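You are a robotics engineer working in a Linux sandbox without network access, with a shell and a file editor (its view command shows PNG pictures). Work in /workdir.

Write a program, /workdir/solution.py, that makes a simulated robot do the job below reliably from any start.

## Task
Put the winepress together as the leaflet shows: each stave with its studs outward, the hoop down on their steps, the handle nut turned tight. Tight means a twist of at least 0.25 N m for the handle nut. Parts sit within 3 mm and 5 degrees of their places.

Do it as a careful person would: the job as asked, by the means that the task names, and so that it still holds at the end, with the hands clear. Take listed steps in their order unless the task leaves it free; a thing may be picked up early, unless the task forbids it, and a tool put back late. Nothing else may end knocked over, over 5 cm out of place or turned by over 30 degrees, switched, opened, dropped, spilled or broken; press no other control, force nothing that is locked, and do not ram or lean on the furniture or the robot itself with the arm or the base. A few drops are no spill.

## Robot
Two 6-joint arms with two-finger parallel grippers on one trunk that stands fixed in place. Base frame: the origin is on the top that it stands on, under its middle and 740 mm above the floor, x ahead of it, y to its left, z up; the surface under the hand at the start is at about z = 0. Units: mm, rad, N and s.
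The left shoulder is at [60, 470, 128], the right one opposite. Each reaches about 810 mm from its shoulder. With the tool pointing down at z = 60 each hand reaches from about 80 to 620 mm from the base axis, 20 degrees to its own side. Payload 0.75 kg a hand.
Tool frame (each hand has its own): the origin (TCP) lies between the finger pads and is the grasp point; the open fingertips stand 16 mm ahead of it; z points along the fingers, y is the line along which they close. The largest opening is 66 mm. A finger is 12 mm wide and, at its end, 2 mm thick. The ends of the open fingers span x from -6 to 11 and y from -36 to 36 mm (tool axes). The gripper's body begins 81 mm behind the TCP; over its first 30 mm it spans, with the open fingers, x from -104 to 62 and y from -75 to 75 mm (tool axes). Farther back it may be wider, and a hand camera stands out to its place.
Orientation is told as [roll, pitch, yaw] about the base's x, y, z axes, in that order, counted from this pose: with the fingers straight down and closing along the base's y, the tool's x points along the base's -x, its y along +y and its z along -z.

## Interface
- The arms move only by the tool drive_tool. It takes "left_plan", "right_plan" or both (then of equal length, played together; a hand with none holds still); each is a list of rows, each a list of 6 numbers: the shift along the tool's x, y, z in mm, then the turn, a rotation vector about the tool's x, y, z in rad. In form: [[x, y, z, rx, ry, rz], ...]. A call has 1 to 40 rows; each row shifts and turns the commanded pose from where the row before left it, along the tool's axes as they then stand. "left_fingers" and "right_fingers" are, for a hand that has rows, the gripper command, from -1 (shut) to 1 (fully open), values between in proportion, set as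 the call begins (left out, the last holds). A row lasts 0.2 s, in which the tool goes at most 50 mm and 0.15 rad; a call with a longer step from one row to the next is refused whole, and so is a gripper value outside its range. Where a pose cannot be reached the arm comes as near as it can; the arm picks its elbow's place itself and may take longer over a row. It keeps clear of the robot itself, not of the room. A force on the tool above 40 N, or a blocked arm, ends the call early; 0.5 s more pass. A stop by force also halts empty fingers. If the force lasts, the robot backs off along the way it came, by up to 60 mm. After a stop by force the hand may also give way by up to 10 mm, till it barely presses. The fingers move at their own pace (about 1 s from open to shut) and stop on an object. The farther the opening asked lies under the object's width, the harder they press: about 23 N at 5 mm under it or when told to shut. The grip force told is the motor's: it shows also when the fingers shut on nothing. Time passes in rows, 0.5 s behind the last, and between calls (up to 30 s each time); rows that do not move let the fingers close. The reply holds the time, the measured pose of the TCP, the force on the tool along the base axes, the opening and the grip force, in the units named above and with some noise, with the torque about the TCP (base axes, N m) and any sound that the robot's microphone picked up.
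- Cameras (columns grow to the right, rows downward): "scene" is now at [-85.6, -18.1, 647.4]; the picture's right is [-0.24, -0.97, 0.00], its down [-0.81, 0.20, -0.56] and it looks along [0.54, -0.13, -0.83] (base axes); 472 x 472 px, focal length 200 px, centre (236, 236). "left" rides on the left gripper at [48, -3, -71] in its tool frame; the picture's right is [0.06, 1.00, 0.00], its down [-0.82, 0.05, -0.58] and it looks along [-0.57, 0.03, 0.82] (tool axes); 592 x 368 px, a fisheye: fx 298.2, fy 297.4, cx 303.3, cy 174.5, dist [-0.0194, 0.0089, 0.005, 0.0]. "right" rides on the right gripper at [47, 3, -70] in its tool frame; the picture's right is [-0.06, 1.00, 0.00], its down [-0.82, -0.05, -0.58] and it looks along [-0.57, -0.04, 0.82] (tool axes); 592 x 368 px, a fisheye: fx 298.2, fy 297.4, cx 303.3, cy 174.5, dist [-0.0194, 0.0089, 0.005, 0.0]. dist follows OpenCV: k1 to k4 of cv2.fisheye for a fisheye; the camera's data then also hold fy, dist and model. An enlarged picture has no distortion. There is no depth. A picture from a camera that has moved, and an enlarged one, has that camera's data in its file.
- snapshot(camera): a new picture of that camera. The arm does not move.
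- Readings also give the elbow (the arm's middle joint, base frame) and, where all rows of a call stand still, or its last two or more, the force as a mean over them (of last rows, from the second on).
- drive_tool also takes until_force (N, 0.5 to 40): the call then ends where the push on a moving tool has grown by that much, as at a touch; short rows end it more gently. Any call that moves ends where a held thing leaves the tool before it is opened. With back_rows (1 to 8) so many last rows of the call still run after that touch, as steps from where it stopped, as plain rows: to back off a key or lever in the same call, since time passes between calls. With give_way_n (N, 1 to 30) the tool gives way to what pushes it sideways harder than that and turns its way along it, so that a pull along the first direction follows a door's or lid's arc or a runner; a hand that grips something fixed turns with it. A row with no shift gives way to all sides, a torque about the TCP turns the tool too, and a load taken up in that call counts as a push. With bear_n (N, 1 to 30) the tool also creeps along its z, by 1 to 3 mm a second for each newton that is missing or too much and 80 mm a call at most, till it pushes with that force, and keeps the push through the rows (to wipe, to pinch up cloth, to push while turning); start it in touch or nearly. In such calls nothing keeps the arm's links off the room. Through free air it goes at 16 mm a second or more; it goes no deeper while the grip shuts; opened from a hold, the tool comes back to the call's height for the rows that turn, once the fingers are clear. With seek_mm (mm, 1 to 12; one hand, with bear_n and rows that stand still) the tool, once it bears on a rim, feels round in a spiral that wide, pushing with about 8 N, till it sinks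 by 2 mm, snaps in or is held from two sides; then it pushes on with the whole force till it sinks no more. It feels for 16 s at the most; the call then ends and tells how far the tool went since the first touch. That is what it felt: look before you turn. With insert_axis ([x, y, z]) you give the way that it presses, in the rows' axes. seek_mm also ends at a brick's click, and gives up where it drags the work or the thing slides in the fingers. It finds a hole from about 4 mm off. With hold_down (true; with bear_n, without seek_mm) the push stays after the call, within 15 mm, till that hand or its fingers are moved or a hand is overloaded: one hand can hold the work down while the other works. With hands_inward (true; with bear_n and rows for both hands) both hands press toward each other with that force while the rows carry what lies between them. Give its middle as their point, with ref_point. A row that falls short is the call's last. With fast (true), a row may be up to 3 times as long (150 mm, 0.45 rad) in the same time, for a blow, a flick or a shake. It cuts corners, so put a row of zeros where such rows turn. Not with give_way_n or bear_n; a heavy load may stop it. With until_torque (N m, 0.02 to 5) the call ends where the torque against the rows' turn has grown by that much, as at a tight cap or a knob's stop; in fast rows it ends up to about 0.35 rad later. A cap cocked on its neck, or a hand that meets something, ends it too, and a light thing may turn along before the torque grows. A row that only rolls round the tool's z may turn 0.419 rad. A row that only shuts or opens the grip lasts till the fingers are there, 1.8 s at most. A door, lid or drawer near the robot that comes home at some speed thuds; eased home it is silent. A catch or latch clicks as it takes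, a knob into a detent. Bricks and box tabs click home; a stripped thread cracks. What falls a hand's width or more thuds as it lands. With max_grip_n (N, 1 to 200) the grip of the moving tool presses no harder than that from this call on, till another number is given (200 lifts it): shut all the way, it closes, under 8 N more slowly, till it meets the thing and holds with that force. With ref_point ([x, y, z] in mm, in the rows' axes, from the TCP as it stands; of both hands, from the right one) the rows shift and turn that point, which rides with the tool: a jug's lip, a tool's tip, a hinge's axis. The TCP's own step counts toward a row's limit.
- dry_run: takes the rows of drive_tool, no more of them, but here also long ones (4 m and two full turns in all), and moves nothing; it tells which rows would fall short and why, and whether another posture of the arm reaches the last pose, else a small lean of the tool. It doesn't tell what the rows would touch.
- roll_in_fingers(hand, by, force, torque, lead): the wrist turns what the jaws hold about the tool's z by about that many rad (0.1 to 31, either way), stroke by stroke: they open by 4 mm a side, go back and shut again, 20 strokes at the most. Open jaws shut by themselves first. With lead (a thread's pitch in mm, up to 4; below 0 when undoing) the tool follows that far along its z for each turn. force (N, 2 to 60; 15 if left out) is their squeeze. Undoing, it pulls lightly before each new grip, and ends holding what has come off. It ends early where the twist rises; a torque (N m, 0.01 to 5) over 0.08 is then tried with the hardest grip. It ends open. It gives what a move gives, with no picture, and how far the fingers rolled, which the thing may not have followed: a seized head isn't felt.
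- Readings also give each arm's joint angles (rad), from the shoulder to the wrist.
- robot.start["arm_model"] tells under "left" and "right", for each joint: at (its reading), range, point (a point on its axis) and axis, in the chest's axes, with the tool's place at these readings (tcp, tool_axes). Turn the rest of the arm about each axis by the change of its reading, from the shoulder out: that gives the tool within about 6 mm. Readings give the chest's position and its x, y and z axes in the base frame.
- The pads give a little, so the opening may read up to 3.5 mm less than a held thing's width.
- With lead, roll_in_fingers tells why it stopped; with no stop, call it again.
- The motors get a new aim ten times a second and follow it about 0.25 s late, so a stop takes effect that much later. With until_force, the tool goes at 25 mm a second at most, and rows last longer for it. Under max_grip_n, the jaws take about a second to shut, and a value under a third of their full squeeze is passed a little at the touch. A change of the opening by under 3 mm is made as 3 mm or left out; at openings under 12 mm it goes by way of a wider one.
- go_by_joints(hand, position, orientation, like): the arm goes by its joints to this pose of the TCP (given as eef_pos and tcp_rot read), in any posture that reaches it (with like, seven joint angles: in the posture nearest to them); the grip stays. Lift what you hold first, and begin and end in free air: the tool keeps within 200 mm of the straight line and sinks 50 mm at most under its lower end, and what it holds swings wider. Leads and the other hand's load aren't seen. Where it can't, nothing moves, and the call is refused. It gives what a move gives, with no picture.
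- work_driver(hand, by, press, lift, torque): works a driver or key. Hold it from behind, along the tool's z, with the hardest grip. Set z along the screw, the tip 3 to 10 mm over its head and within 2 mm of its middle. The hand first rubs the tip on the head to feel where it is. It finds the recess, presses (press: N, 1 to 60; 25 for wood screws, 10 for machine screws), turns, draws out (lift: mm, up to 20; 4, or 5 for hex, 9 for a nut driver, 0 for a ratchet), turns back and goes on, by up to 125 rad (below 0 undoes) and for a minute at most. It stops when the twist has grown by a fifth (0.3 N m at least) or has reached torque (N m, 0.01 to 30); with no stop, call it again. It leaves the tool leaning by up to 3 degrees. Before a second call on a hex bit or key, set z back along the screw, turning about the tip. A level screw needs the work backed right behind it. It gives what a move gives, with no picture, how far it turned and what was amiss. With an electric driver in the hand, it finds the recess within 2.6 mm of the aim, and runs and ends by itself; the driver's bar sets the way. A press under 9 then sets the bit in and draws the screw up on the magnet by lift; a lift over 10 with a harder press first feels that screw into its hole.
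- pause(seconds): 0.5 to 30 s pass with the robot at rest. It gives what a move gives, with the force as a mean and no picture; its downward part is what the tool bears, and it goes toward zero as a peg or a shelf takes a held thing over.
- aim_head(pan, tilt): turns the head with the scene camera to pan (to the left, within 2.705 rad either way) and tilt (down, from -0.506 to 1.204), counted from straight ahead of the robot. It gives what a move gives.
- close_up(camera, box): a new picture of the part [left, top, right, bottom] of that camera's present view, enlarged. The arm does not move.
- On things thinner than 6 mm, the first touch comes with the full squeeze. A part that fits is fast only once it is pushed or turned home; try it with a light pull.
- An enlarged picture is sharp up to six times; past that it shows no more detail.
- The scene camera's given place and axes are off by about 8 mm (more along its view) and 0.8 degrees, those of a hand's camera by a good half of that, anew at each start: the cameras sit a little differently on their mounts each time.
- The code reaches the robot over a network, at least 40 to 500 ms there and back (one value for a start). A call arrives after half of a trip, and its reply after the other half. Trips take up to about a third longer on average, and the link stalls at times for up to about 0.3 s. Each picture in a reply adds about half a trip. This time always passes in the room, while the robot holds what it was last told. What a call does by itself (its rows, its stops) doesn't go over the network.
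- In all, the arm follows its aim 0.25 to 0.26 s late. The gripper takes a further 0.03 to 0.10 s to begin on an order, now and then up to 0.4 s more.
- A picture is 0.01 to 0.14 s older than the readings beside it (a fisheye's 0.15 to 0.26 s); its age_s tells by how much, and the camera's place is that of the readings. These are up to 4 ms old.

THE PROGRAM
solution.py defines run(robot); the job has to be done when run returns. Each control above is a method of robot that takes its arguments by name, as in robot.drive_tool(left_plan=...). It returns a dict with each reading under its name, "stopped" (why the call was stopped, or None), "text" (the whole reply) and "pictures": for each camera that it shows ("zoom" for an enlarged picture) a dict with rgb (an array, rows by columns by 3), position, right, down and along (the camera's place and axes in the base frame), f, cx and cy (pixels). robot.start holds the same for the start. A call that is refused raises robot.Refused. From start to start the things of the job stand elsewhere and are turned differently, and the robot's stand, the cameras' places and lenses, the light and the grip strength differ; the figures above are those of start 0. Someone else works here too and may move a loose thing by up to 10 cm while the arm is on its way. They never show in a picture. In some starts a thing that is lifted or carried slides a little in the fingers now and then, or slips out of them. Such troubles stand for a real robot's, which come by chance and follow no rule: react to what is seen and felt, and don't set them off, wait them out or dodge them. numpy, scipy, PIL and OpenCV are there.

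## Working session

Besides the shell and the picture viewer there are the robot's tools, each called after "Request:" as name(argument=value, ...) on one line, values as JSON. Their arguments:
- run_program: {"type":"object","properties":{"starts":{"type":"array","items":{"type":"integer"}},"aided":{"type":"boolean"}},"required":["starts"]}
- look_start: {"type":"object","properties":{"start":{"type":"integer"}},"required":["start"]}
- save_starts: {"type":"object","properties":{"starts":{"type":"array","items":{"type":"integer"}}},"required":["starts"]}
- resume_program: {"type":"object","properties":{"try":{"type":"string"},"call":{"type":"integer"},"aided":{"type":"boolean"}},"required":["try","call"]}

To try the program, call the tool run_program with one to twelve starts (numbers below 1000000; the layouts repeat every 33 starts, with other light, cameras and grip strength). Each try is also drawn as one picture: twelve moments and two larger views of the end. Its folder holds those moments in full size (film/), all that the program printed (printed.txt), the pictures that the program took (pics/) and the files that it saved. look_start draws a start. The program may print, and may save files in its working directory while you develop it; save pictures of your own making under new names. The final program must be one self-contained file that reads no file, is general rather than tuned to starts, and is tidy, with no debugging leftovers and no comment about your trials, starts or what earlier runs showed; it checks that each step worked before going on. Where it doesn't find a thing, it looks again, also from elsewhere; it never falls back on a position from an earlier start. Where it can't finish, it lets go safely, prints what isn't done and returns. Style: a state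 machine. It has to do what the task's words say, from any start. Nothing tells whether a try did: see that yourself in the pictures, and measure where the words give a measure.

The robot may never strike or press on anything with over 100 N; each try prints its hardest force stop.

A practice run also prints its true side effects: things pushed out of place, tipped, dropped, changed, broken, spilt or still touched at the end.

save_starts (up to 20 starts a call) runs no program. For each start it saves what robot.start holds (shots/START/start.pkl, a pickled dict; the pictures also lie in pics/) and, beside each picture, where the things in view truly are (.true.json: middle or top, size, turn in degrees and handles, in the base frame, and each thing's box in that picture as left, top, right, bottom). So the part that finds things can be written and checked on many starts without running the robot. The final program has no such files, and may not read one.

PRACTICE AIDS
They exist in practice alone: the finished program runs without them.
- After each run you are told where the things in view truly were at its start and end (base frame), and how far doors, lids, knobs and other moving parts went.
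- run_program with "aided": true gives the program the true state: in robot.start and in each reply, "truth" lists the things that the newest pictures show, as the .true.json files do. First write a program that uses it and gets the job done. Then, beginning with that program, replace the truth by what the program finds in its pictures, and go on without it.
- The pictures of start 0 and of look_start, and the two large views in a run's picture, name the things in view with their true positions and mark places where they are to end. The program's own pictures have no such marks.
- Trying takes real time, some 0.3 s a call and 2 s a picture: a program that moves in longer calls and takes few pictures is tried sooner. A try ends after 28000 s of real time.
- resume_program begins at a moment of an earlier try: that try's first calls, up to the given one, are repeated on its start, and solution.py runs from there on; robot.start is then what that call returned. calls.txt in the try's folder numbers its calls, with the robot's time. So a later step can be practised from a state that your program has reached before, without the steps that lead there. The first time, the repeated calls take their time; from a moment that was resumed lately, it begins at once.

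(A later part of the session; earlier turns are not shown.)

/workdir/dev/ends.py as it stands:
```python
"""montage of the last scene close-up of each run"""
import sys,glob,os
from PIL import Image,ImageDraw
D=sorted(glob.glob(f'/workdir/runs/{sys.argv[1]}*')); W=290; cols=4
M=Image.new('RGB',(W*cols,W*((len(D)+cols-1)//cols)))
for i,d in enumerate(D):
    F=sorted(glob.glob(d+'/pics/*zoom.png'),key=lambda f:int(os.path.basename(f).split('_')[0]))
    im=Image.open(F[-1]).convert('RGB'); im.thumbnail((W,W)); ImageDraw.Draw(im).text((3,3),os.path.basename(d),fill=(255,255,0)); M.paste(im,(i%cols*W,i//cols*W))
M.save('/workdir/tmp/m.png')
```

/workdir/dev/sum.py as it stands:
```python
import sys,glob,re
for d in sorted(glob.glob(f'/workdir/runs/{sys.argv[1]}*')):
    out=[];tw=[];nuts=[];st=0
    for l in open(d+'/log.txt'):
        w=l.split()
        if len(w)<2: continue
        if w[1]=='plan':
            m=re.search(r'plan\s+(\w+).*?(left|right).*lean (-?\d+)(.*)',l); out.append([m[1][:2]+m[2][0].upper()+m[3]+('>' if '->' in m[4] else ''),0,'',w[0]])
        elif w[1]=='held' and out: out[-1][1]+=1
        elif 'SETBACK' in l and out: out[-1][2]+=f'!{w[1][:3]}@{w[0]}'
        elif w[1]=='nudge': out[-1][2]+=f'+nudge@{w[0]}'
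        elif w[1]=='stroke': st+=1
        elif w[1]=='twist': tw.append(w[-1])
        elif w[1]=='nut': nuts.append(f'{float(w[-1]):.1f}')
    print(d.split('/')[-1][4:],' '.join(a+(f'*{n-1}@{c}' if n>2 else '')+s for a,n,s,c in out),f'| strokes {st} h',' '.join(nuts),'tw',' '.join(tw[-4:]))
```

Request:
run_program(starts=[98,123,95,135,137,138,139,141,143,145,146,147])

```text
start 98: the program ran to its end; ended at 1627 s after 754 calls; force stops 0; side effects: none; picture: runs/041_start98/film.png
truly, at the start (base frame, mm): press pan middle [304.0, -45.0, 100.0], turned -84.0 degrees; stave middle [401.0, 321.0, 62.0], turned -86.0 degrees; stave middle [404.0, 273.0, 62.0], turned -86.0 degrees; stave middle [407.0, 225.0, 62.0], turned -86.0 degrees; stave middle [410.0, 177.0, 62.0], turned -86.0 degrees; stave middle [413.0, 129.0, 62.0], turned -86.0 degrees; stave middle [351.0, 318.0, 62.0], turned -86.0 degrees; stave middle [354.0, 270.0, 62.0], turned -86.0 degrees; stave middle [357.0, 222.0, 62.0], turned -86.0 degrees; stave middle [360.0, 174.0, 62.0], turned -86.0 degrees; stave middle [363.0, 126.0, 62.0], turned -86.0 degrees; hoop middle [421.0, -259.0, 9.0], turned -80.0 degrees; drain disc middle [224.0, -235.0, 11.0], turned -2.0 degrees; pressing plate middle [204.0, -381.0, 15.0], turned -151.0 degrees; spacer block middle [366.0, -424.0, 15.0], turned 103.0 degrees; spacer block middle [561.0, -239.0, 15.0], turned 89.0 degrees
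truly, at the end (base frame, mm): press pan middle [304.0, -45.0, 100.0], turned -84.0 degrees; stave middle [372.0, -58.0, 118.0], turned 78.0 degrees; stave middle [353.0, -92.0, 118.0], turned 42.0 degrees; stave middle [317.0, -107.0, 118.0], turned 6.0 degrees; stave middle [280.0, -99.0, 118.0], turned -30.0 degrees; stave middle [254.0, -70.0, 118.0], turned -66.0 degrees; stave middle [369.0, -19.0, 118.0], turned 114.0 degrees; stave middle [343.0, 10.0, 118.0], turned 150.0 degrees; stave middle [305.0, 18.0, 118.0], turned -174.0 degrees; stave middle [269.0, 2.0, 118.0], turned -138.0 degrees; stave middle [250.0, -31.0, 118.0], turned -102.0 degrees; hoop middle [311.0, -46.0, 161.0], turned -13.0 degrees; drain disc middle [312.0, -45.0, 73.0], turned 88.0 degrees; pressing plate middle [312.0, -45.0, 99.0], turned 94.0 degrees; spacer block middle [311.0, -45.0, 159.0], turned 87.0 degrees; spacer block middle [311.0, -44.0, 129.0], turned 131.0 degrees
The winepress is together and its nut is tight.
seats left 0 calls 754

start 123: the program ran to its end; ended at 1434 s after 806 calls; force stops 0; side effects: none; picture: runs/041_start123/film.png
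truly, at the start (base frame, mm): press pan middle [324.0, 14.0, 100.0], turned -92.0 degrees; stave middle [451.0, 402.0, 62.0], turned -89.0 degrees; stave middle [451.0, 354.0, 62.0], turned -89.0 degrees; stave middle [452.0, 306.0, 62.0], turned -89.0 degrees; stave middle [453.0, 258.0, 62.0], turned -89.0 degrees; stave middle [454.0, 210.0, 62.0], turned -89.0 degrees; stave middle [401.0, 402.0, 62.0], turned -89.0 degrees; stave middle [401.0, 354.0, 62.0], turned -89.0 degrees; stave middle [402.0, 306.0, 62.0], turned -89.0 degrees; stave middle [403.0, 258.0, 62.0], turned -89.0 degrees; stave middle [404.0, 210.0, 62.0], turned -89.0 degrees; hoop middle [459.0, -236.0, 9.0], turned -70.0 degrees; drain disc middle [118.0, -103.0, 11.0], turned 156.0 degrees; pressing plate middle [210.0, -274.0, 15.0], turned -93.0 degrees; spacer block middle [243.0, -389.0, 15.0], turned -65.0 degrees; spacer block middle [612.0, -314.0, 15.0], turned 47.0 degrees
truly, at the end (base frame, mm): press pan middle [324.0, 14.0, 100.0], turned -92.0 degrees; stave middle [390.0, -8.0, 118.0], turned 70.0 degrees; stave middle [366.0, -39.0, 118.0], turned 34.0 degrees; stave middle [329.0, -49.0, 118.0], turned -2.0 degrees; stave middle [292.0, -36.0, 118.0], turned -38.0 degrees; stave middle [270.0, -4.0, 118.0], turned -74.0 degrees; stave middle [392.0, 31.0, 118.0], turned 106.0 degrees; stave middle [370.0, 63.0, 118.0], turned 142.0 degrees; stave middle [333.0, 77.0, 118.0], turned 179.0 degrees; stave middle [296.0, 66.0, 118.0], turned -146.0 degrees; stave middle [271.0, 35.0, 118.0], turned -110.0 degrees; hoop middle [331.0, 13.0, 161.0], turned -106.0 degrees; drain disc middle [331.0, 14.0, 73.0], turned -169.0 degrees; pressing plate middle [331.0,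 14.0, 99.0], turned -14.0 degrees; spacer block middle [331.0, 14.0, 159.0], turned 52.0 degrees; spacer block middle [332.0, 14.0, 129.0], turned 52.0 degrees
grasp: the left arm was stopped: stopped in row 7 (left hand): the held thing left the tool; the commanded pose is now the measured one
check: the handle nut is not where it was left
The winepress is together and its nut is tight.
seats left 0 calls 806

start 95: the program ran to its end; ended at 1394 s after 749 calls; force stops 0; side effects: none; picture: runs/041_start95/film.png
truly, at the start (base frame, mm): press pan middle [369.0, -3.0, 100.0], turned -93.0 degrees; stave middle [411.0, 415.0, 62.0], turned -89.0 degrees; stave middle [412.0, 367.0, 62.0], turned -89.0 degrees; stave middle [412.0, 319.0, 62.0], turned -89.0 degrees; stave middle [413.0, 271.0, 62.0], turned -89.0 degrees; stave middle [414.0, 223.0, 62.0], turned -89.0 degrees; stave middle [361.0, 414.0, 62.0], turned -89.0 degrees; stave middle [362.0, 366.0, 62.0], turned -89.0 degrees; stave middle [362.0, 318.0, 62.0], turned -89.0 degrees; stave middle [363.0, 270.0, 62.0], turned -89.0 degrees; stave middle [364.0, 222.0, 62.0], turned -89.0 degrees; hoop middle [435.0, -218.0, 9.0], turned 176.0 degrees; drain disc middle [122.0, -98.0, 11.0], turned 29.0 degrees; pressing plate middle [247.0, -372.0, 15.0], turned -9.0 degrees; spacer block middle [376.0, -371.0, 15.0], turned -83.0 degrees; spacer block middle [578.0, -358.0, 15.0], turned 140.0 degrees
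truly, at the end (base frame, mm): press pan middle [369.0, -3.0, 100.0], turned -93.0 degrees; stave middle [435.0, -26.0, 118.0], turned 69.0 degrees; stave middle [411.0, -56.0, 118.0], turned 34.0 degrees; stave middle [373.0, -66.0, 118.0], turned -3.0 degrees; stave middle [337.0, -53.0, 118.0], turned -39.0 degrees; stave middle [315.0, -20.0, 118.0], turned -75.0 degrees; stave middle [436.0, 13.0, 118.0], turned 105.0 degrees; stave middle [415.0, 46.0, 118.0], turned 141.0 degrees; stave middle [379.0, 59.0, 118.0], turned 177.0 degrees; stave middle [341.0, 49.0, 118.0], turned -147.0 degrees; stave middle [317.0, 18.0, 118.0], turned -111.0 degrees; hoop middle [376.0, -3.0, 161.0], turned -91.0 degrees; drain disc middle [377.0, -4.0, 73.0], turned 78.0 degrees; pressing plate middle [376.0, -3.0, 99.0], turned 95.0 degrees; spacer block middle [377.0, -4.0, 159.0], turned 33.0 degrees; spacer block middle [376.0, -4.0, 129.0], turned -130.0 degrees
The winepress is together and its nut is tight.
seats left 0 calls 749

start 135: the program ran to its end; ended at 1704 s after 860 calls; force stops 0; side effects: none; picture: runs/041_start135/film.png
truly, at the start (base frame, mm): press pan middle [289.0, 53.0, 100.0], turned 97.0 degrees; stave middle [374.0, 448.0, 62.0], turned -88.0 degrees; stave middle [376.0, 400.0, 62.0], turned -88.0 degrees; stave middle [378.0, 352.0, 62.0], turned -88.0 degrees; stave middle [380.0, 304.0, 62.0], turned -88.0 degrees; stave middle [382.0, 256.0, 62.0], turned -88.0 degrees; stave middle [324.0, 446.0, 62.0], turned -88.0 degrees; stave middle [326.0, 398.0, 62.0], turned -88.0 degrees; stave middle [328.0, 350.0, 62.0], turned -88.0 degrees; stave middle [330.0, 302.0, 62.0], turned -88.0 degrees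; stave middle [332.0, 254.0, 62.0], turned -88.0 degrees; hoop middle [370.0, -174.0, 9.0], turned -93.0 degrees; drain disc middle [215.0, -145.0, 11.0], turned -85.0 degrees; pressing plate middle [207.0, -330.0, 15.0], turned 151.0 degrees; spacer block middle [549.0, -268.0, 15.0], turned 2.0 degrees; spacer block middle [3.0, -148.0, 15.0], turned -81.0 degrees
truly, at the end (base frame, mm): press pan middle [289.0, 53.0, 100.0], turned 97.0 degrees; stave middle [220.0, 64.0, 118.0], turned -101.0 degrees; stave middle [239.0, 98.0, 118.0], turned -137.0 degrees; stave middle [274.0, 115.0, 118.0], turned -173.0 degrees; stave middle [312.0, 108.0, 118.0], turned 151.0 degrees; stave middle [339.0, 79.0, 118.0], turned 115.0 degrees; stave middle [225.0, 26.0, 118.0], turned -64.0 degrees; stave middle [252.0, -3.0, 118.0], turned -29.0 degrees; stave middle [290.0, -10.0, 118.0], turned 7.0 degrees; stave middle [325.0, 7.0, 118.0], turned 43.0 degrees; stave middle [344.0, 41.0, 118.0], turned 79.0 degrees; hoop middle [282.0, 52.0, 161.0], turned -145.0 degrees; drain disc middle [282.0, 52.0, 73.0], turned -115.0 degrees; pressing plate middle [282.0, 53.0, 99.0], turned -107.0 degrees; spacer block middle [283.0, 52.0, 129.0], turned 93.0 degrees; spacer block middle [282.0, 53.0, 159.0], turned -38.0 degrees
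grasp: the left arm was stopped: stopped in row 7 (left hand): the held thing left the tool; the commanded pose is now the measured one
The winepress is together and its nut is tight.
seats left 0 calls 860

start 137: the program ran to its end; ended at 1537 s after 831 calls; force stops 0; side effects: none; picture: runs/041_start137/film.png
truly, at the start (base frame, mm): press pan middle [311.0, -140.0, 100.0], turned 98.0 degrees; stave middle [375.0, 245.0, 62.0], turned -101.0 degrees; stave middle [366.0, 198.0, 62.0], turned -101.0 degrees; stave middle [357.0, 151.0, 62.0], turned -101.0 degrees; stave middle [348.0, 104.0, 62.0], turned -101.0 degrees; stave middle [338.0, 57.0, 62.0], turned -101.0 degrees; stave middle [326.0, 255.0, 62.0], turned -101.0 degrees; stave middle [317.0, 208.0, 62.0], turned -101.0 degrees; stave middle [308.0, 161.0, 62.0], turned -101.0 degrees; stave middle [298.0, 114.0, 62.0], turned -101.0 degrees; stave middle [289.0, 67.0, 62.0], turned -101.0 degrees; hoop middle [437.0, -367.0, 9.0], turned -115.0 degrees; drain disc middle [188.0, -371.0, 11.0], turned 90.0 degrees; pressing plate middle [234.0, -577.0, 15.0], turned -162.0 degrees; spacer block middle [403.0, -560.0, 15.0], turned -88.0 degrees; spacer block middle [501.0, -520.0, 15.0], turned 94.0 degrees
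truly, at the end (base frame, mm): press pan middle [311.0, -140.0, 100.0], turned 98.0 degrees; stave middle [295.0, -79.0, 118.0], turned -172.0 degrees; stave middle [334.0, -86.0, 118.0], turned 152.0 degrees; stave middle [361.0, -114.0, 118.0], turned 116.0 degrees; stave middle [274.0, -197.0, 118.0], turned -28.0 degrees; stave middle [248.0, -169.0, 118.0], turned -64.0 degrees; stave middle [312.0, -204.0, 118.0], turned 8.0 degrees; stave middle [348.0, -186.0, 118.0], turned 44.0 degrees; stave middle [366.0, -153.0, 118.0], turned 80.0 degrees; stave middle [261.0, -96.0, 118.0], turned -136.0 degrees; stave middle [242.0, -130.0, 118.0], turned -100.0 degrees; hoop middle [304.0, -141.0, 161.0], turned -83.0 degrees; drain disc middle [304.0, -141.0, 73.0], turned 51.0 degrees; pressing plate middle [304.0, -142.0, 99.0], turned -70.0 degrees; spacer block middle [304.0, -142.0, 159.0], turned -20.0 degrees; spacer block middle [305.0, -141.0, 129.0], turned 161.0 degrees
The winepress is together and its nut is tight.
seats left 0 calls 831

start 138: the program ran to its end; ended at 1534 s after 846 calls; force stops 0; side effects: none; picture: runs/041_start138/film.png
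truly, at the start (base frame, mm): press pan middle [306.0, -97.0, 100.0], turned -89.0 degrees; stave middle [424.0, 279.0, 62.0], turned -90.0 degrees; stave middle [424.0, 231.0, 62.0], turned -90.0 degrees; stave middle [424.0, 183.0, 62.0], turned -90.0 degrees; stave middle [425.0, 135.0, 62.0], turned -90.0 degrees; stave middle [425.0, 87.0, 62.0], turned -90.0 degrees; stave middle [374.0, 279.0, 62.0], turned -90.0 degrees; stave middle [374.0, 231.0, 62.0], turned -90.0 degrees; stave middle [374.0, 183.0, 62.0], turned -90.0 degrees; stave middle [375.0, 135.0, 62.0], turned -90.0 degrees; stave middle [375.0, 87.0, 62.0], turned -90.0 degrees; hoop middle [365.0, -311.0, 9.0], turned -96.0 degrees; drain disc middle [102.0, -298.0, 11.0], turned -7.0 degrees; pressing plate middle [439.0, -508.0, 15.0], turned 18.0 degrees; spacer block middle [303.0, -452.0, 15.0], turned 68.0 degrees; spacer block middle [552.0, -230.0, 15.0], turned 30.0 degrees
truly, at the end (base frame, mm): press pan middle [306.0, -97.0, 100.0], turned -89.0 degrees; stave middle [373.0, -116.0, 118.0], turned 73.0 degrees; stave middle [350.0, -148.0, 118.0], turned 37.0 degrees; stave middle [314.0, -160.0, 118.0], turned 1.0 degrees; stave middle [275.0, -47.0, 118.0], turned -144.0 degrees; stave middle [253.0, -79.0, 118.0], turned -108.0 degrees; stave middle [372.0, -77.0, 118.0], turned 109.0 degrees; stave middle [350.0, -46.0, 118.0], turned 145.0 degrees; stave middle [276.0, -148.0, 118.0], turned -35.0 degrees; stave middle [253.0, -117.0, 118.0], turned -71.0 degrees; stave middle [312.0, -35.0, 118.0], turned -179.0 degrees; hoop middle [314.0, -99.0, 161.0], turned -74.0 degrees; drain disc middle [313.0, -97.0, 73.0], turned -20.0 degrees; pressing plate middle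 [313.0, -97.0, 99.0], turned 91.0 degrees; spacer block middle [314.0, -98.0, 129.0], turned 129.0 degrees; spacer block middle [313.0, -97.0, 159.0], turned -44.0 degrees
approach: the spacer block is not where it was
The winepress is together and its nut is tight.
seats left 0 calls 846

start 139: the program ran to its end; ended at 1322 s after 705 calls; force stops 0; side effects: none; picture: runs/041_start139/film.png
truly, at the start (base frame, mm): press pan middle [324.0, 37.0, 100.0], turned -91.0 degrees; stave middle [294.0, 403.0, 62.0], turned -83.0 degrees; stave middle [300.0, 356.0, 62.0], turned -83.0 degrees; stave middle [306.0, 308.0, 62.0], turned -83.0 degrees; stave middle [312.0, 260.0, 62.0], turned -83.0 degrees; stave middle [317.0, 213.0, 62.0], turned -83.0 degrees; stave middle [245.0, 397.0, 62.0], turned -83.0 degrees; stave middle [251.0, 350.0, 62.0], turned -83.0 degrees; stave middle [256.0, 302.0, 62.0], turned -83.0 degrees; stave middle [262.0, 254.0, 62.0], turned -83.0 degrees; stave middle [268.0, 207.0, 62.0], turned -83.0 degrees; hoop middle [403.0, -223.0, 9.0], turned -95.0 degrees; drain disc middle [184.0, -141.0, 11.0], turned -106.0 degrees; pressing plate middle [203.0, -315.0, 15.0], turned -138.0 degrees; spacer block middle [381.0, -377.0, 15.0], turned -173.0 degrees; spacer block middle [613.0, -273.0, 15.0], turned 121.0 degrees
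truly, at the end (base frame, mm): press pan middle [324.0, 37.0, 100.0], turned -91.0 degrees; stave middle [391.0, 17.0, 118.0], turned 71.0 degrees; stave middle [368.0, -15.0, 118.0], turned 35.0 degrees; stave middle [331.0, -27.0, 118.0], turned 0.0 degrees; stave middle [294.0, -14.0, 118.0], turned -36.0 degrees; stave middle [271.0, 18.0, 118.0], turned -73.0 degrees; stave middle [391.0, 55.0, 118.0], turned 107.0 degrees; stave middle [369.0, 87.0, 118.0], turned 143.0 degrees; stave middle [332.0, 100.0, 118.0], turned 179.0 degrees; stave middle [294.0, 88.0, 118.0], turned -145.0 degrees; stave middle [272.0, 57.0, 118.0], turned -109.0 degrees; hoop middle [330.0, 36.0, 161.0], turned 25.0 degrees; drain disc middle [331.0, 37.0, 73.0], turned -106.0 degrees; pressing plate middle [331.0, 37.0, 99.0], turned 29.0 degrees; spacer block middle [331.0, 37.0, 159.0], turned 43.0 degrees; spacer block middle [331.0, 37.0, 129.0], turned 132.0 degrees
The winepress is together and its nut is tight.
seats left 0 calls 705

start 141: the program ran to its end; ended at 1338 s after 708 calls; force stops 0; side effects: none; picture: runs/041_start141/film.png
truly, at the start (base frame, mm): press pan middle [327.0, 7.0, 100.0], turned 171.0 degrees; stave middle [353.0, 399.0, 62.0], turned -101.0 degrees; stave middle [343.0, 352.0, 62.0], turned -101.0 degrees; stave middle [334.0, 305.0, 62.0], turned -101.0 degrees; stave middle [325.0, 258.0, 62.0], turned -101.0 degrees; stave middle [316.0, 211.0, 62.0], turned -101.0 degrees; stave middle [304.0, 409.0, 62.0], turned -101.0 degrees; stave middle [294.0, 362.0, 62.0], turned -101.0 degrees; stave middle [285.0, 315.0, 62.0], turned -101.0 degrees; stave middle [276.0, 267.0, 62.0], turned -101.0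 degrees; stave middle [266.0, 220.0, 62.0], turned -101.0 degrees; hoop middle [370.0, -215.0, 9.0], turned -90.0 degrees; drain disc middle [178.0, -250.0, 11.0], turned 21.0 degrees; pressing plate middle [247.0, -461.0, 15.0], turned -107.0 degrees; spacer block middle [128.0, -59.0, 15.0], turned -153.0 degrees; spacer block middle [407.0, -446.0, 15.0], turned -50.0 degrees
truly, at the end (base frame, mm): press pan middle [327.0, 7.0, 100.0], turned 170.0 degrees; stave middle [297.0, -56.0, 118.0], turned -28.0 degrees; stave middle [270.0, -28.0, 118.0], turned -64.0 degrees; stave middle [264.0, 11.0, 118.0], turned -100.0 degrees; stave middle [282.0, 45.0, 118.0], turned -136.0 degrees; stave middle [316.0, 62.0, 118.0], turned -172.0 degrees; stave middle [335.0, -63.0, 118.0], turned 8.0 degrees; stave middle [370.0, -45.0, 118.0], turned 44.0 degrees; stave middle [388.0, -10.0, 118.0], turned 80.0 degrees; stave middle [382.0, 28.0, 118.0], turned 116.0 degrees; stave middle [355.0, 56.0, 118.0], turned 152.0 degrees; hoop middle [326.0, -1.0, 161.0], turned -140.0 degrees; drain disc middle [326.0, 0.0, 73.0], turned -44.0 degrees; pressing plate middle [326.0, 0.0, 99.0], turned -171.0 degrees; spacer block middle [327.0, -1.0, 129.0], turned -85.0 degrees; spacer block middle [325.0, 0.0, 159.0], turned 78.0 degrees
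The winepress is together and its nut is tight.
seats left 0 calls 708

start 143: the program ran to its end; ended at 1451 s after 786 calls; force stops 0; side effects: none; picture: runs/041_start143/film.png
truly, at the start (base frame, mm): press pan middle [333.0, 150.0, 100.0], turned -96.0 degrees; stave middle [426.0, 542.0, 62.0], turned -93.0 degrees; stave middle [423.0, 494.0, 62.0], turned -93.0 degrees; stave middle [420.0, 446.0, 62.0], turned -93.0 degrees; stave middle [417.0, 398.0, 62.0], turned -93.0 degrees; stave middle [414.0, 351.0, 62.0], turned -93.0 degrees; stave middle [376.0, 545.0, 62.0], turned -93.0 degrees; stave middle [373.0, 497.0, 62.0], turned -93.0 degrees; stave middle [370.0, 449.0, 62.0], turned -93.0 degrees; stave middle [367.0, 401.0, 62.0], turned -93.0 degrees; stave middle [364.0, 353.0, 62.0], turned -93.0 degrees; hoop middle [420.0, -65.0, 9.0], turned -90.0 degrees; drain disc middle [265.0, -70.0, 11.0], turned -91.0 degrees; pressing plate middle [134.0, -241.0, 15.0], turned -176.0 degrees; spacer block middle [259.0, -175.0, 15.0], turned -154.0 degrees; spacer block middle [403.0, -263.0, 15.0], turned -151.0 degrees
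truly, at the end (base frame, mm): press pan middle [333.0, 150.0, 100.0], turned -96.0 degrees; stave middle [397.0, 123.0, 118.0], turned 65.0 degrees; stave middle [371.0, 95.0, 118.0], turned 30.0 degrees; stave middle [333.0, 87.0, 118.0], turned -6.0 degrees; stave middle [297.0, 103.0, 118.0], turned -43.0 degrees; stave middle [278.0, 137.0, 118.0], turned -78.0 degrees; stave middle [401.0, 162.0, 118.0], turned 101.0 degrees; stave middle [382.0, 196.0, 118.0], turned 138.0 degrees; stave middle [347.0, 212.0, 118.0], turned 174.0 degrees; stave middle [309.0, 204.0, 118.0], turned -150.0 degrees; stave middle [282.0, 175.0, 118.0], turned -114.0 degrees; hoop middle [339.0, 149.0, 161.0], turned 133.0 degrees; drain disc middle [339.0, 149.0, 73.0], turned -74.0 degrees; pressing plate middle [340.0, 149.0, 99.0], turned -52.0 degrees; spacer block middle [340.0, 149.0, 129.0], turned -173.0 degrees; spacer block middle [340.0, 149.0, 159.0], turned -106.0 degrees
approach: the spacer block is not where it was
carry: the left arm was stopped: stopped in row 14 (left hand): the held thing left the tool; the commanded pose is now the measured one
The winepress is together and its nut is tight.
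seats left 0 calls 786

start 145: the program ran to its end; ended at 1562 s after 790 calls; force stops 0; side effects: none; picture: runs/041_start145/film.png
truly, at the start (base frame, mm): press pan middle [339.0, -29.0, 100.0], turned -85.0 degrees; stave middle [376.0, 327.0, 62.0], turned -86.0 degrees; stave middle [379.0, 280.0, 62.0], turned -86.0 degrees; stave middle [383.0, 232.0, 62.0], turned -86.0 degrees; stave middle [386.0, 184.0, 62.0], turned -86.0 degrees; stave middle [389.0, 136.0, 62.0], turned -86.0 degrees; stave middle [326.0, 324.0, 62.0], turned -86.0 degrees; stave middle [330.0, 276.0, 62.0], turned -86.0 degrees; stave middle [333.0, 228.0, 62.0], turned -86.0 degrees; stave middle [336.0, 180.0, 62.0], turned -86.0 degrees; stave middle [339.0, 133.0, 62.0], turned -86.0 degrees; hoop middle [418.0, -251.0, 9.0], turned -88.0 degrees; drain disc middle [182.0, -247.0, 11.0], turned 179.0 degrees; pressing plate middle [378.0, -417.0, 15.0], turned 31.0 degrees; spacer block middle [572.0, -296.0, 15.0], turned -115.0 degrees; spacer block middle [568.0, -437.0, 15.0], turned 6.0 degrees
truly, at the end (base frame, mm): press pan middle [339.0, -29.0, 100.0], turned -85.0 degrees; stave middle [407.0, -42.0, 118.0], turned 77.0 degrees; stave middle [387.0, -75.0, 118.0], turned 41.0 degrees; stave middle [352.0, -91.0, 118.0], turned 5.0 degrees; stave middle [314.0, -82.0, 118.0], turned -31.0 degrees; stave middle [288.0, -53.0, 118.0], turned -67.0 degrees; stave middle [404.0, -3.0, 118.0], turned 113.0 degrees; stave middle [378.0, 26.0, 118.0], turned 149.0 degrees; stave middle [340.0, 35.0, 118.0], turned -175.0 degrees; stave middle [304.0, 20.0, 118.0], turned -139.0 degrees; stave middle [285.0, -14.0, 118.0], turned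 -103.0 degrees; hoop middle [345.0, -28.0, 161.0], turned 2.0 degrees; drain disc middle [346.0, -28.0, 73.0], turned 88.0 degrees; pressing plate middle [346.0, -27.0, 99.0], turned 144.0 degrees; spacer block middle [346.0, -27.0, 129.0], turned -92.0 degrees; spacer block middle [346.0, -29.0, 159.0], turned 47.0 degrees
The winepress is together and its nut is tight.
seats left 0 calls 790

start 146: the program ran to its end; ended at 1447 s after 839 calls; force stops 0; side effects: none; picture: runs/041_start146/film.png
truly, at the start (base frame, mm): press pan middle [312.0, -10.0, 100.0], turned -101.0 degrees; stave middle [349.0, 345.0, 62.0], turned -95.0 degrees; stave middle [345.0, 297.0, 62.0], turned -95.0 degrees; stave middle [341.0, 249.0, 62.0], turned -95.0 degrees; stave middle [337.0, 201.0, 62.0], turned -95.0 degrees; stave middle [333.0, 153.0, 62.0], turned -95.0 degrees; stave middle [299.0, 349.0, 62.0], turned -95.0 degrees; stave middle [295.0, 301.0, 62.0], turned -95.0 degrees; stave middle [291.0, 253.0, 62.0], turned -95.0 degrees; stave middle [287.0, 206.0, 62.0], turned -95.0 degrees; stave middle [283.0, 158.0, 62.0], turned -95.0 degrees; hoop middle [402.0, -254.0, 9.0], turned -62.0 degrees; drain disc middle [234.0, -228.0, 11.0], turned -90.0 degrees; pressing plate middle [93.0, -302.0, 15.0], turned 164.0 degrees; spacer block middle [560.0, -401.0, 15.0], turned -13.0 degrees; spacer block middle [260.0, -408.0, 15.0], turned 18.0 degrees
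truly, at the end (base frame, mm): press pan middle [312.0, -10.0, 100.0], turned -101.0 degrees; stave middle [373.0, -42.0, 118.0], turned 61.0 degrees; stave middle [345.0, -69.0, 118.0], turned 25.0 degrees; stave middle [306.0, -73.0, 118.0], turned -11.0 degrees; stave middle [272.0, -55.0, 118.0], turned -47.0 degrees; stave middle [256.0, -19.0, 118.0], turned -84.0 degrees; stave middle [381.0, -4.0, 118.0], turned 97.0 degrees; stave middle [365.0, 31.0, 118.0], turned 132.0 degrees; stave middle [330.0, 50.0, 118.0], turned 169.0 degrees; stave middle [293.0, 45.0, 118.0], turned -155.0 degrees; stave middle [263.0, 19.0, 118.0], turned -119.0 degrees; hoop middle [317.0, -12.0, 161.0], turned 38.0 degrees; drain disc middle [318.0, -12.0, 73.0], turned -149.0 degrees; pressing plate middle [318.0, -12.0, 99.0], turned 20.0 degrees; spacer block middle [318.0, -12.0, 129.0], turned 23.0 degrees; spacer block middle [318.0, -12.0, 159.0], turned 138.0 degrees
approach: the drain disc is not where it was
The winepress is together and its nut is tight.
seats left 0 calls 839

start 147: the program ran to its end; ended at 1523 s after 814 calls; force stops 0; side effects: none; picture: runs/041_start147/film.png
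truly, at the start (base frame, mm): press pan middle [391.0, -33.0, 100.0], turned -89.0 degrees; stave middle [446.0, 312.0, 62.0], turned -93.0 degrees; stave middle [444.0, 264.0, 62.0], turned -93.0 degrees; stave middle [441.0, 216.0, 62.0], turned -93.0 degrees; stave middle [438.0, 168.0, 62.0], turned -93.0 degrees; stave middle [436.0, 120.0, 62.0], turned -93.0 degrees; stave middle [397.0, 314.0, 62.0], turned -93.0 degrees; stave middle [394.0, 266.0, 62.0], turned -93.0 degrees; stave middle [391.0, 218.0, 62.0], turned -93.0 degrees; stave middle [388.0, 171.0, 62.0], turned -93.0 degrees; stave middle [386.0, 123.0, 62.0], turned -93.0 degrees; hoop middle [428.0, -270.0, 9.0], turned -94.0 degrees; drain disc middle [142.0, -124.0, 11.0], turned 54.0 degrees; pressing plate middle [264.0, -460.0, 15.0], turned 161.0 degrees; spacer block middle [257.0, -175.0, 15.0], turned -176.0 degrees; spacer block middle [157.0, -310.0, 15.0], turned 89.0 degrees
truly, at the end (base frame, mm): press pan middle [391.0, -33.0, 100.0], turned -89.0 degrees; stave middle [459.0, -51.0, 118.0], turned 73.0 degrees; stave middle [436.0, -83.0, 118.0], turned 37.0 degrees; stave middle [399.0, -96.0, 118.0], turned 1.0 degrees; stave middle [362.0, -84.0, 118.0], turned -35.0 degrees; stave middle [339.0, -53.0, 118.0], turned -72.0 degrees; stave middle [458.0, -12.0, 118.0], turned 109.0 degrees; stave middle [434.0, 19.0, 118.0], turned 145.0 degrees; stave middle [397.0, 30.0, 118.0], turned -179.0 degrees; stave middle [360.0, 18.0, 118.0], turned -143.0 degrees; stave middle [338.0, -14.0, 118.0], turned -107.0 degrees; hoop middle [399.0, -33.0, 161.0], turned -150.0 degrees; drain disc middle [398.0, -33.0, 73.0], turned 104.0 degrees; pressing plate middle [398.0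, -33.0, 99.0], turned -66.0 degrees; spacer block middle [398.0, -33.0, 129.0], turned 101.0 degrees; spacer block middle [399.0, -32.0, 159.0], turned -114.0 degrees
The winepress is together and its nut is tight.
seats left 0 calls 814
```

```bash
cd /workdir; cp -r src tmp/src_041; python dev/sum.py 041 | sed -E 's/ st[LR]-?[0-9]+>?( |$)/ /g; s/ st[LR]-?[0-9]+>?( |$)/ /g' | cut -c1-260; python dev/ends.py 041; awk '$1>=660 && $1<=740' runs/041_start123/log.txt | grep -E "plan|pull|SETB|check|find 0\.[5-9]|nut " | sed -E 's/ +/ /g' | cut -c1-130; grep -hE "pull" runs/041*/log.txt | sed -E 's/ +/ /g' | awk '{printf "%s ", $0 ~ /pull/ ? $(NF-4) $(NF-3):""}'
```

```text
start123 drL25 prR25 spR25*2@153 spR25 stR15 stL45*3@354 stL15 hoR15 thR25 haL25!GRA@627 haL-65!CHE@684 | strokes 12 h 10.4 7.4 3.9 0.1 tw 0.45 0.5 0.61 0.63
start135 drL25 prR25 spR25 spR25 stL0*2@355 stL-0 stL15 hoR15 thL-25 haL25!GRA@707 haL-15 | strokes 12 h 9.9 6.4 2.7 -0.2 tw 0.49 0.52 0.58 0.63
start137 drR-15 prR0 spR0 spR0 stR25*2@226 stR-0 stL35*3@427 stR-0 hoR-0 thR0 haL0> haR0 | strokes 12 h 10.0 6.6 3.2 0.4 tw 0.44 0.5 0.57 0.64
start138 drR0 prR0 spR15!APP@145 spR0 spR-25 stL0> stR0 stL0> hoR0+nudge@671+nudge@681+nudge@690 thL35 haR25 | strokes 12 h 10.6 6.4 3.1 -0.1 tw 0.42 0.46 0.59 0.63
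start139 drL25 prR-35 spR25 spR-25 stR15 stL-35*4@335 stL15*2@471 hoR15 thL15 haL25 | strokes 12 h 10.4 6.5 3.2 0.2 tw 0.25 0.52 0.61 0.59
start141 drR25 prR25 spL25 spR25 stL15 stL-35 stL15 hoR0 thL-25 haR25 | strokes 12 h 9.9 6.9 3.5 0.6 tw 0.38 0.51 0.61 0.67
start143 drL15 prL45 spL35 spR0>!APP@174 spR-15> spL0 stL-0*2@315 stL0*3@381 stL0 hoL25!CAR@573 hoL0 thL0 haL-35 | strokes 13 h 10.7 7.4 3.9 0.6 0.2 tw 0.32 0.49 0.58 0.65
start145 drR15 prR25*2@116 spR15 spR15 stL35*3@208 stL25*3@252 stL0> stR-0*2@406 stL25 stL15*3@553 hoR-0 thR25*2@626 haL35 | strokes 13 h 9.6 7.2 3.7 0.4 -0.2 tw 0.51 0.52 0.57 0.63
start146 drR15!APP@98 drR25 prR25 spR15 spR15 stR15*2@267 stL-25*2@305 stR15*3@369 stL25 stL0*2@529 stL15*2@564 hoR-0+nudge@656+nudge@666+nudge@676 thL25 haR35 | strokes 12 h 9.4 6.4 3.1 -0.3 tw 0.47 0.5 0.6 0.64
start147 drR25 prR25 spR25 spR-25 stL-0> stR15*2@397 stL-35*2@460 stL25*3@552 hoR15 thR25 haL45 | strokes 13 h 10.4 7.0 3.4 0.4 0.4 tw 0.24 0.46 0.57 0.59
start95 drR25 prR25 spR25 spR25 stL-0> stL25*2@328 stL-15*2@419 stL0*2@484 hoR15 thL25 haR35 | strokes 12 h 10.0 6.9 3.6 0.7 tw 0.13 0.33 0.55 0.68
start98 drR15 prR-15 spR15 spR15 stR15 stL-15 stL-35*4@426 stL15*2@479 hoR-0+nudge@598 thL-25 haR15 | strokes 12 h 9.8 6.6 3.2 -0.4 tw 0.4 0.54 0.57 0.58
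677 pull [-0.4 0.1 0. 0.4 0.2 -0.5] 0.026056014500795754 [ 9.8 -24.9 -12. ]
684 check 0.33/254 [ 0.2 0.2 -0.9 1.6 2.8 -0.1] [ 0.1 -0.1 0. ]
684 CHECK 1103s cpu 0.3 SETBACK
708 find 0.85/350 [329.5 13.3 212.6] handle nut 0.63 0
717 nut 0.92/229 [-0.3 0. 0.7 -0. -0.2 -0.2] 10.428705426067244
[9.8 ]-0.19378132167310014 0.5517728069651753[ [-3. [-9.3 0.6340788350458126[ [8. 0.2]1.009717065677762 0.10098965463063792[ -0.1]0.5850618934811109 0.08814666148597894[ 0.14625896711854125[ 
```

View /workdir/tmp/m.png

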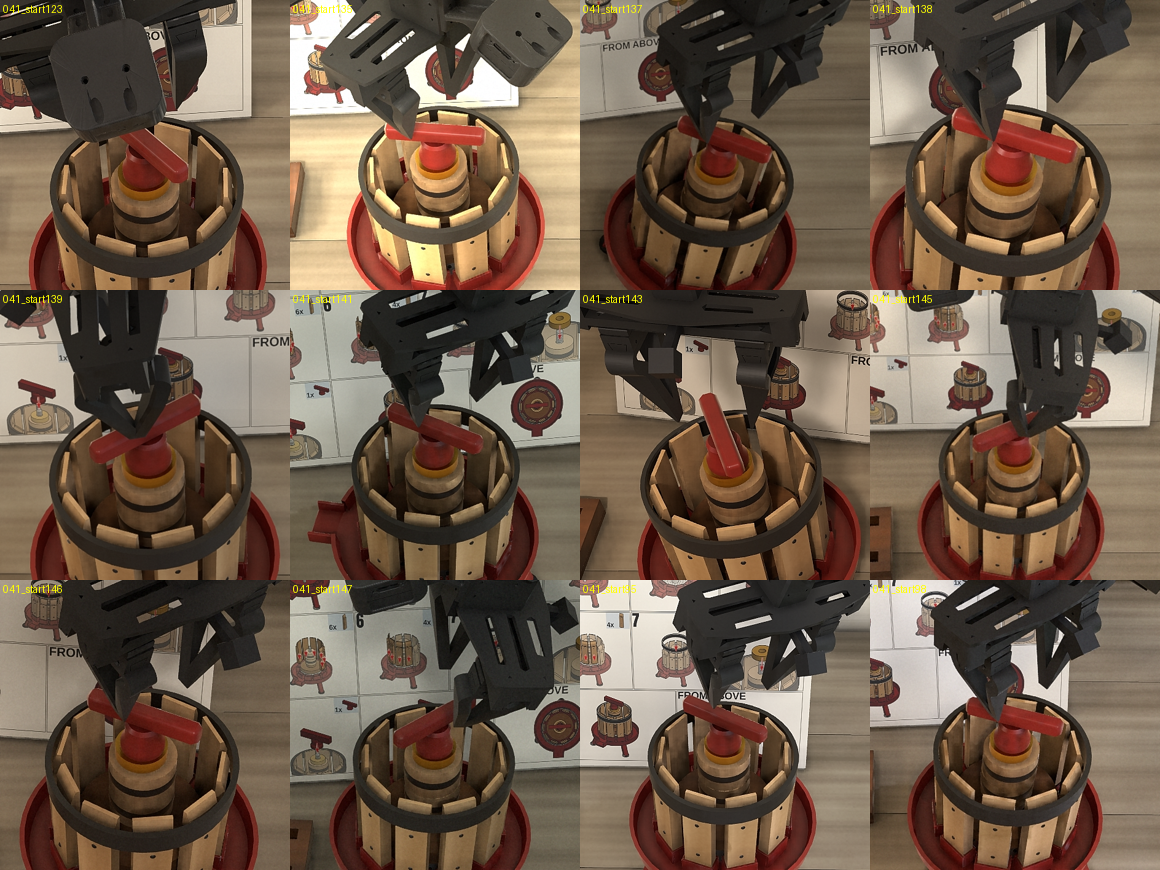

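```bash
cd /workdir; ls; ls src dev; wc -l src/*; cat dev/final.sh; cat dev/build.sh
```

```text
dev
old
pics
runs
shots
solution.py
src
start0
tmp
dev:
a9.py
a9b.py
a9c.py
a9d.py
a9e.py
a9f.py
build.sh
c1.py
c2.py
c2b.py
c3.py
c4.py
c5.py
c6.py
c7.py
calib.py
col.py
core.py
dbg.py
e1.py
e2.py
e3.py
e4.py
ed.py
ends.py
final.sh
hov.py
lg.sh
mock.py
mont.py
off.py
p1.py
p2.py
p3.py
p4.py
p5.py
p6.py
plib.py
plib2.py
rep.py
res.sh
s1.py
s2.py
s3.py
s4.py
s5.py
s6.py
s7.py
shapes_g.py
stats.py
sum.py
t_find.py
t_plan.py
t_r2.py
t_r3.py
t_r4.py
t_rack.py
t_reach.py

src:
00_head.py
10_geometry.py
20_shapes.py
25_parts.py
30_vision.py
35_finder.py
40_kinematics.py
45_robot.py
50_space.py
55_room.py
58_calibration.py
60_holds.py
65_errand.py
70_nut.py
80_job.py
    15 src/00_head.py
   117 src/10_geometry.py
   227 src/20_shapes.py
   161 src/25_parts.py
   215 src/30_vision.py
   215 src/35_finder.py
    52 src/40_kinematics.py
   272 src/45_robot.py
   126 src/50_space.py
   191 src/55_room.py
    97 src/58_calibration.py
   185 src/60_holds.py
   224 src/65_errand.py
   110 src/70_nut.py
   279 src/80_job.py
  2486 total
#!/bin/bash
cd /workdir; cat src/*.py | grep -vE '^\s*note\(' > solution.py; python -c "import ast;ast.parse(open('/workdir/solution.py').read())" && wc -l solution.py; grep -c 'note(' solution.py
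#!/bin/bash
# usage: build.sh [upto] [extra files...]
cd /workdir; upto=${1:-99}; shift
: > solution.py
for f in src/*.py; do b=$(basename $f); [[ "${b:0:2}" > "$upto" ]] || cat $f >> solution.py; done
for f in "$@"; do cat $f >> solution.py; done
python -c "import ast;ast.parse(open('/workdir/solution.py').read())" && wc -l solution.py
```

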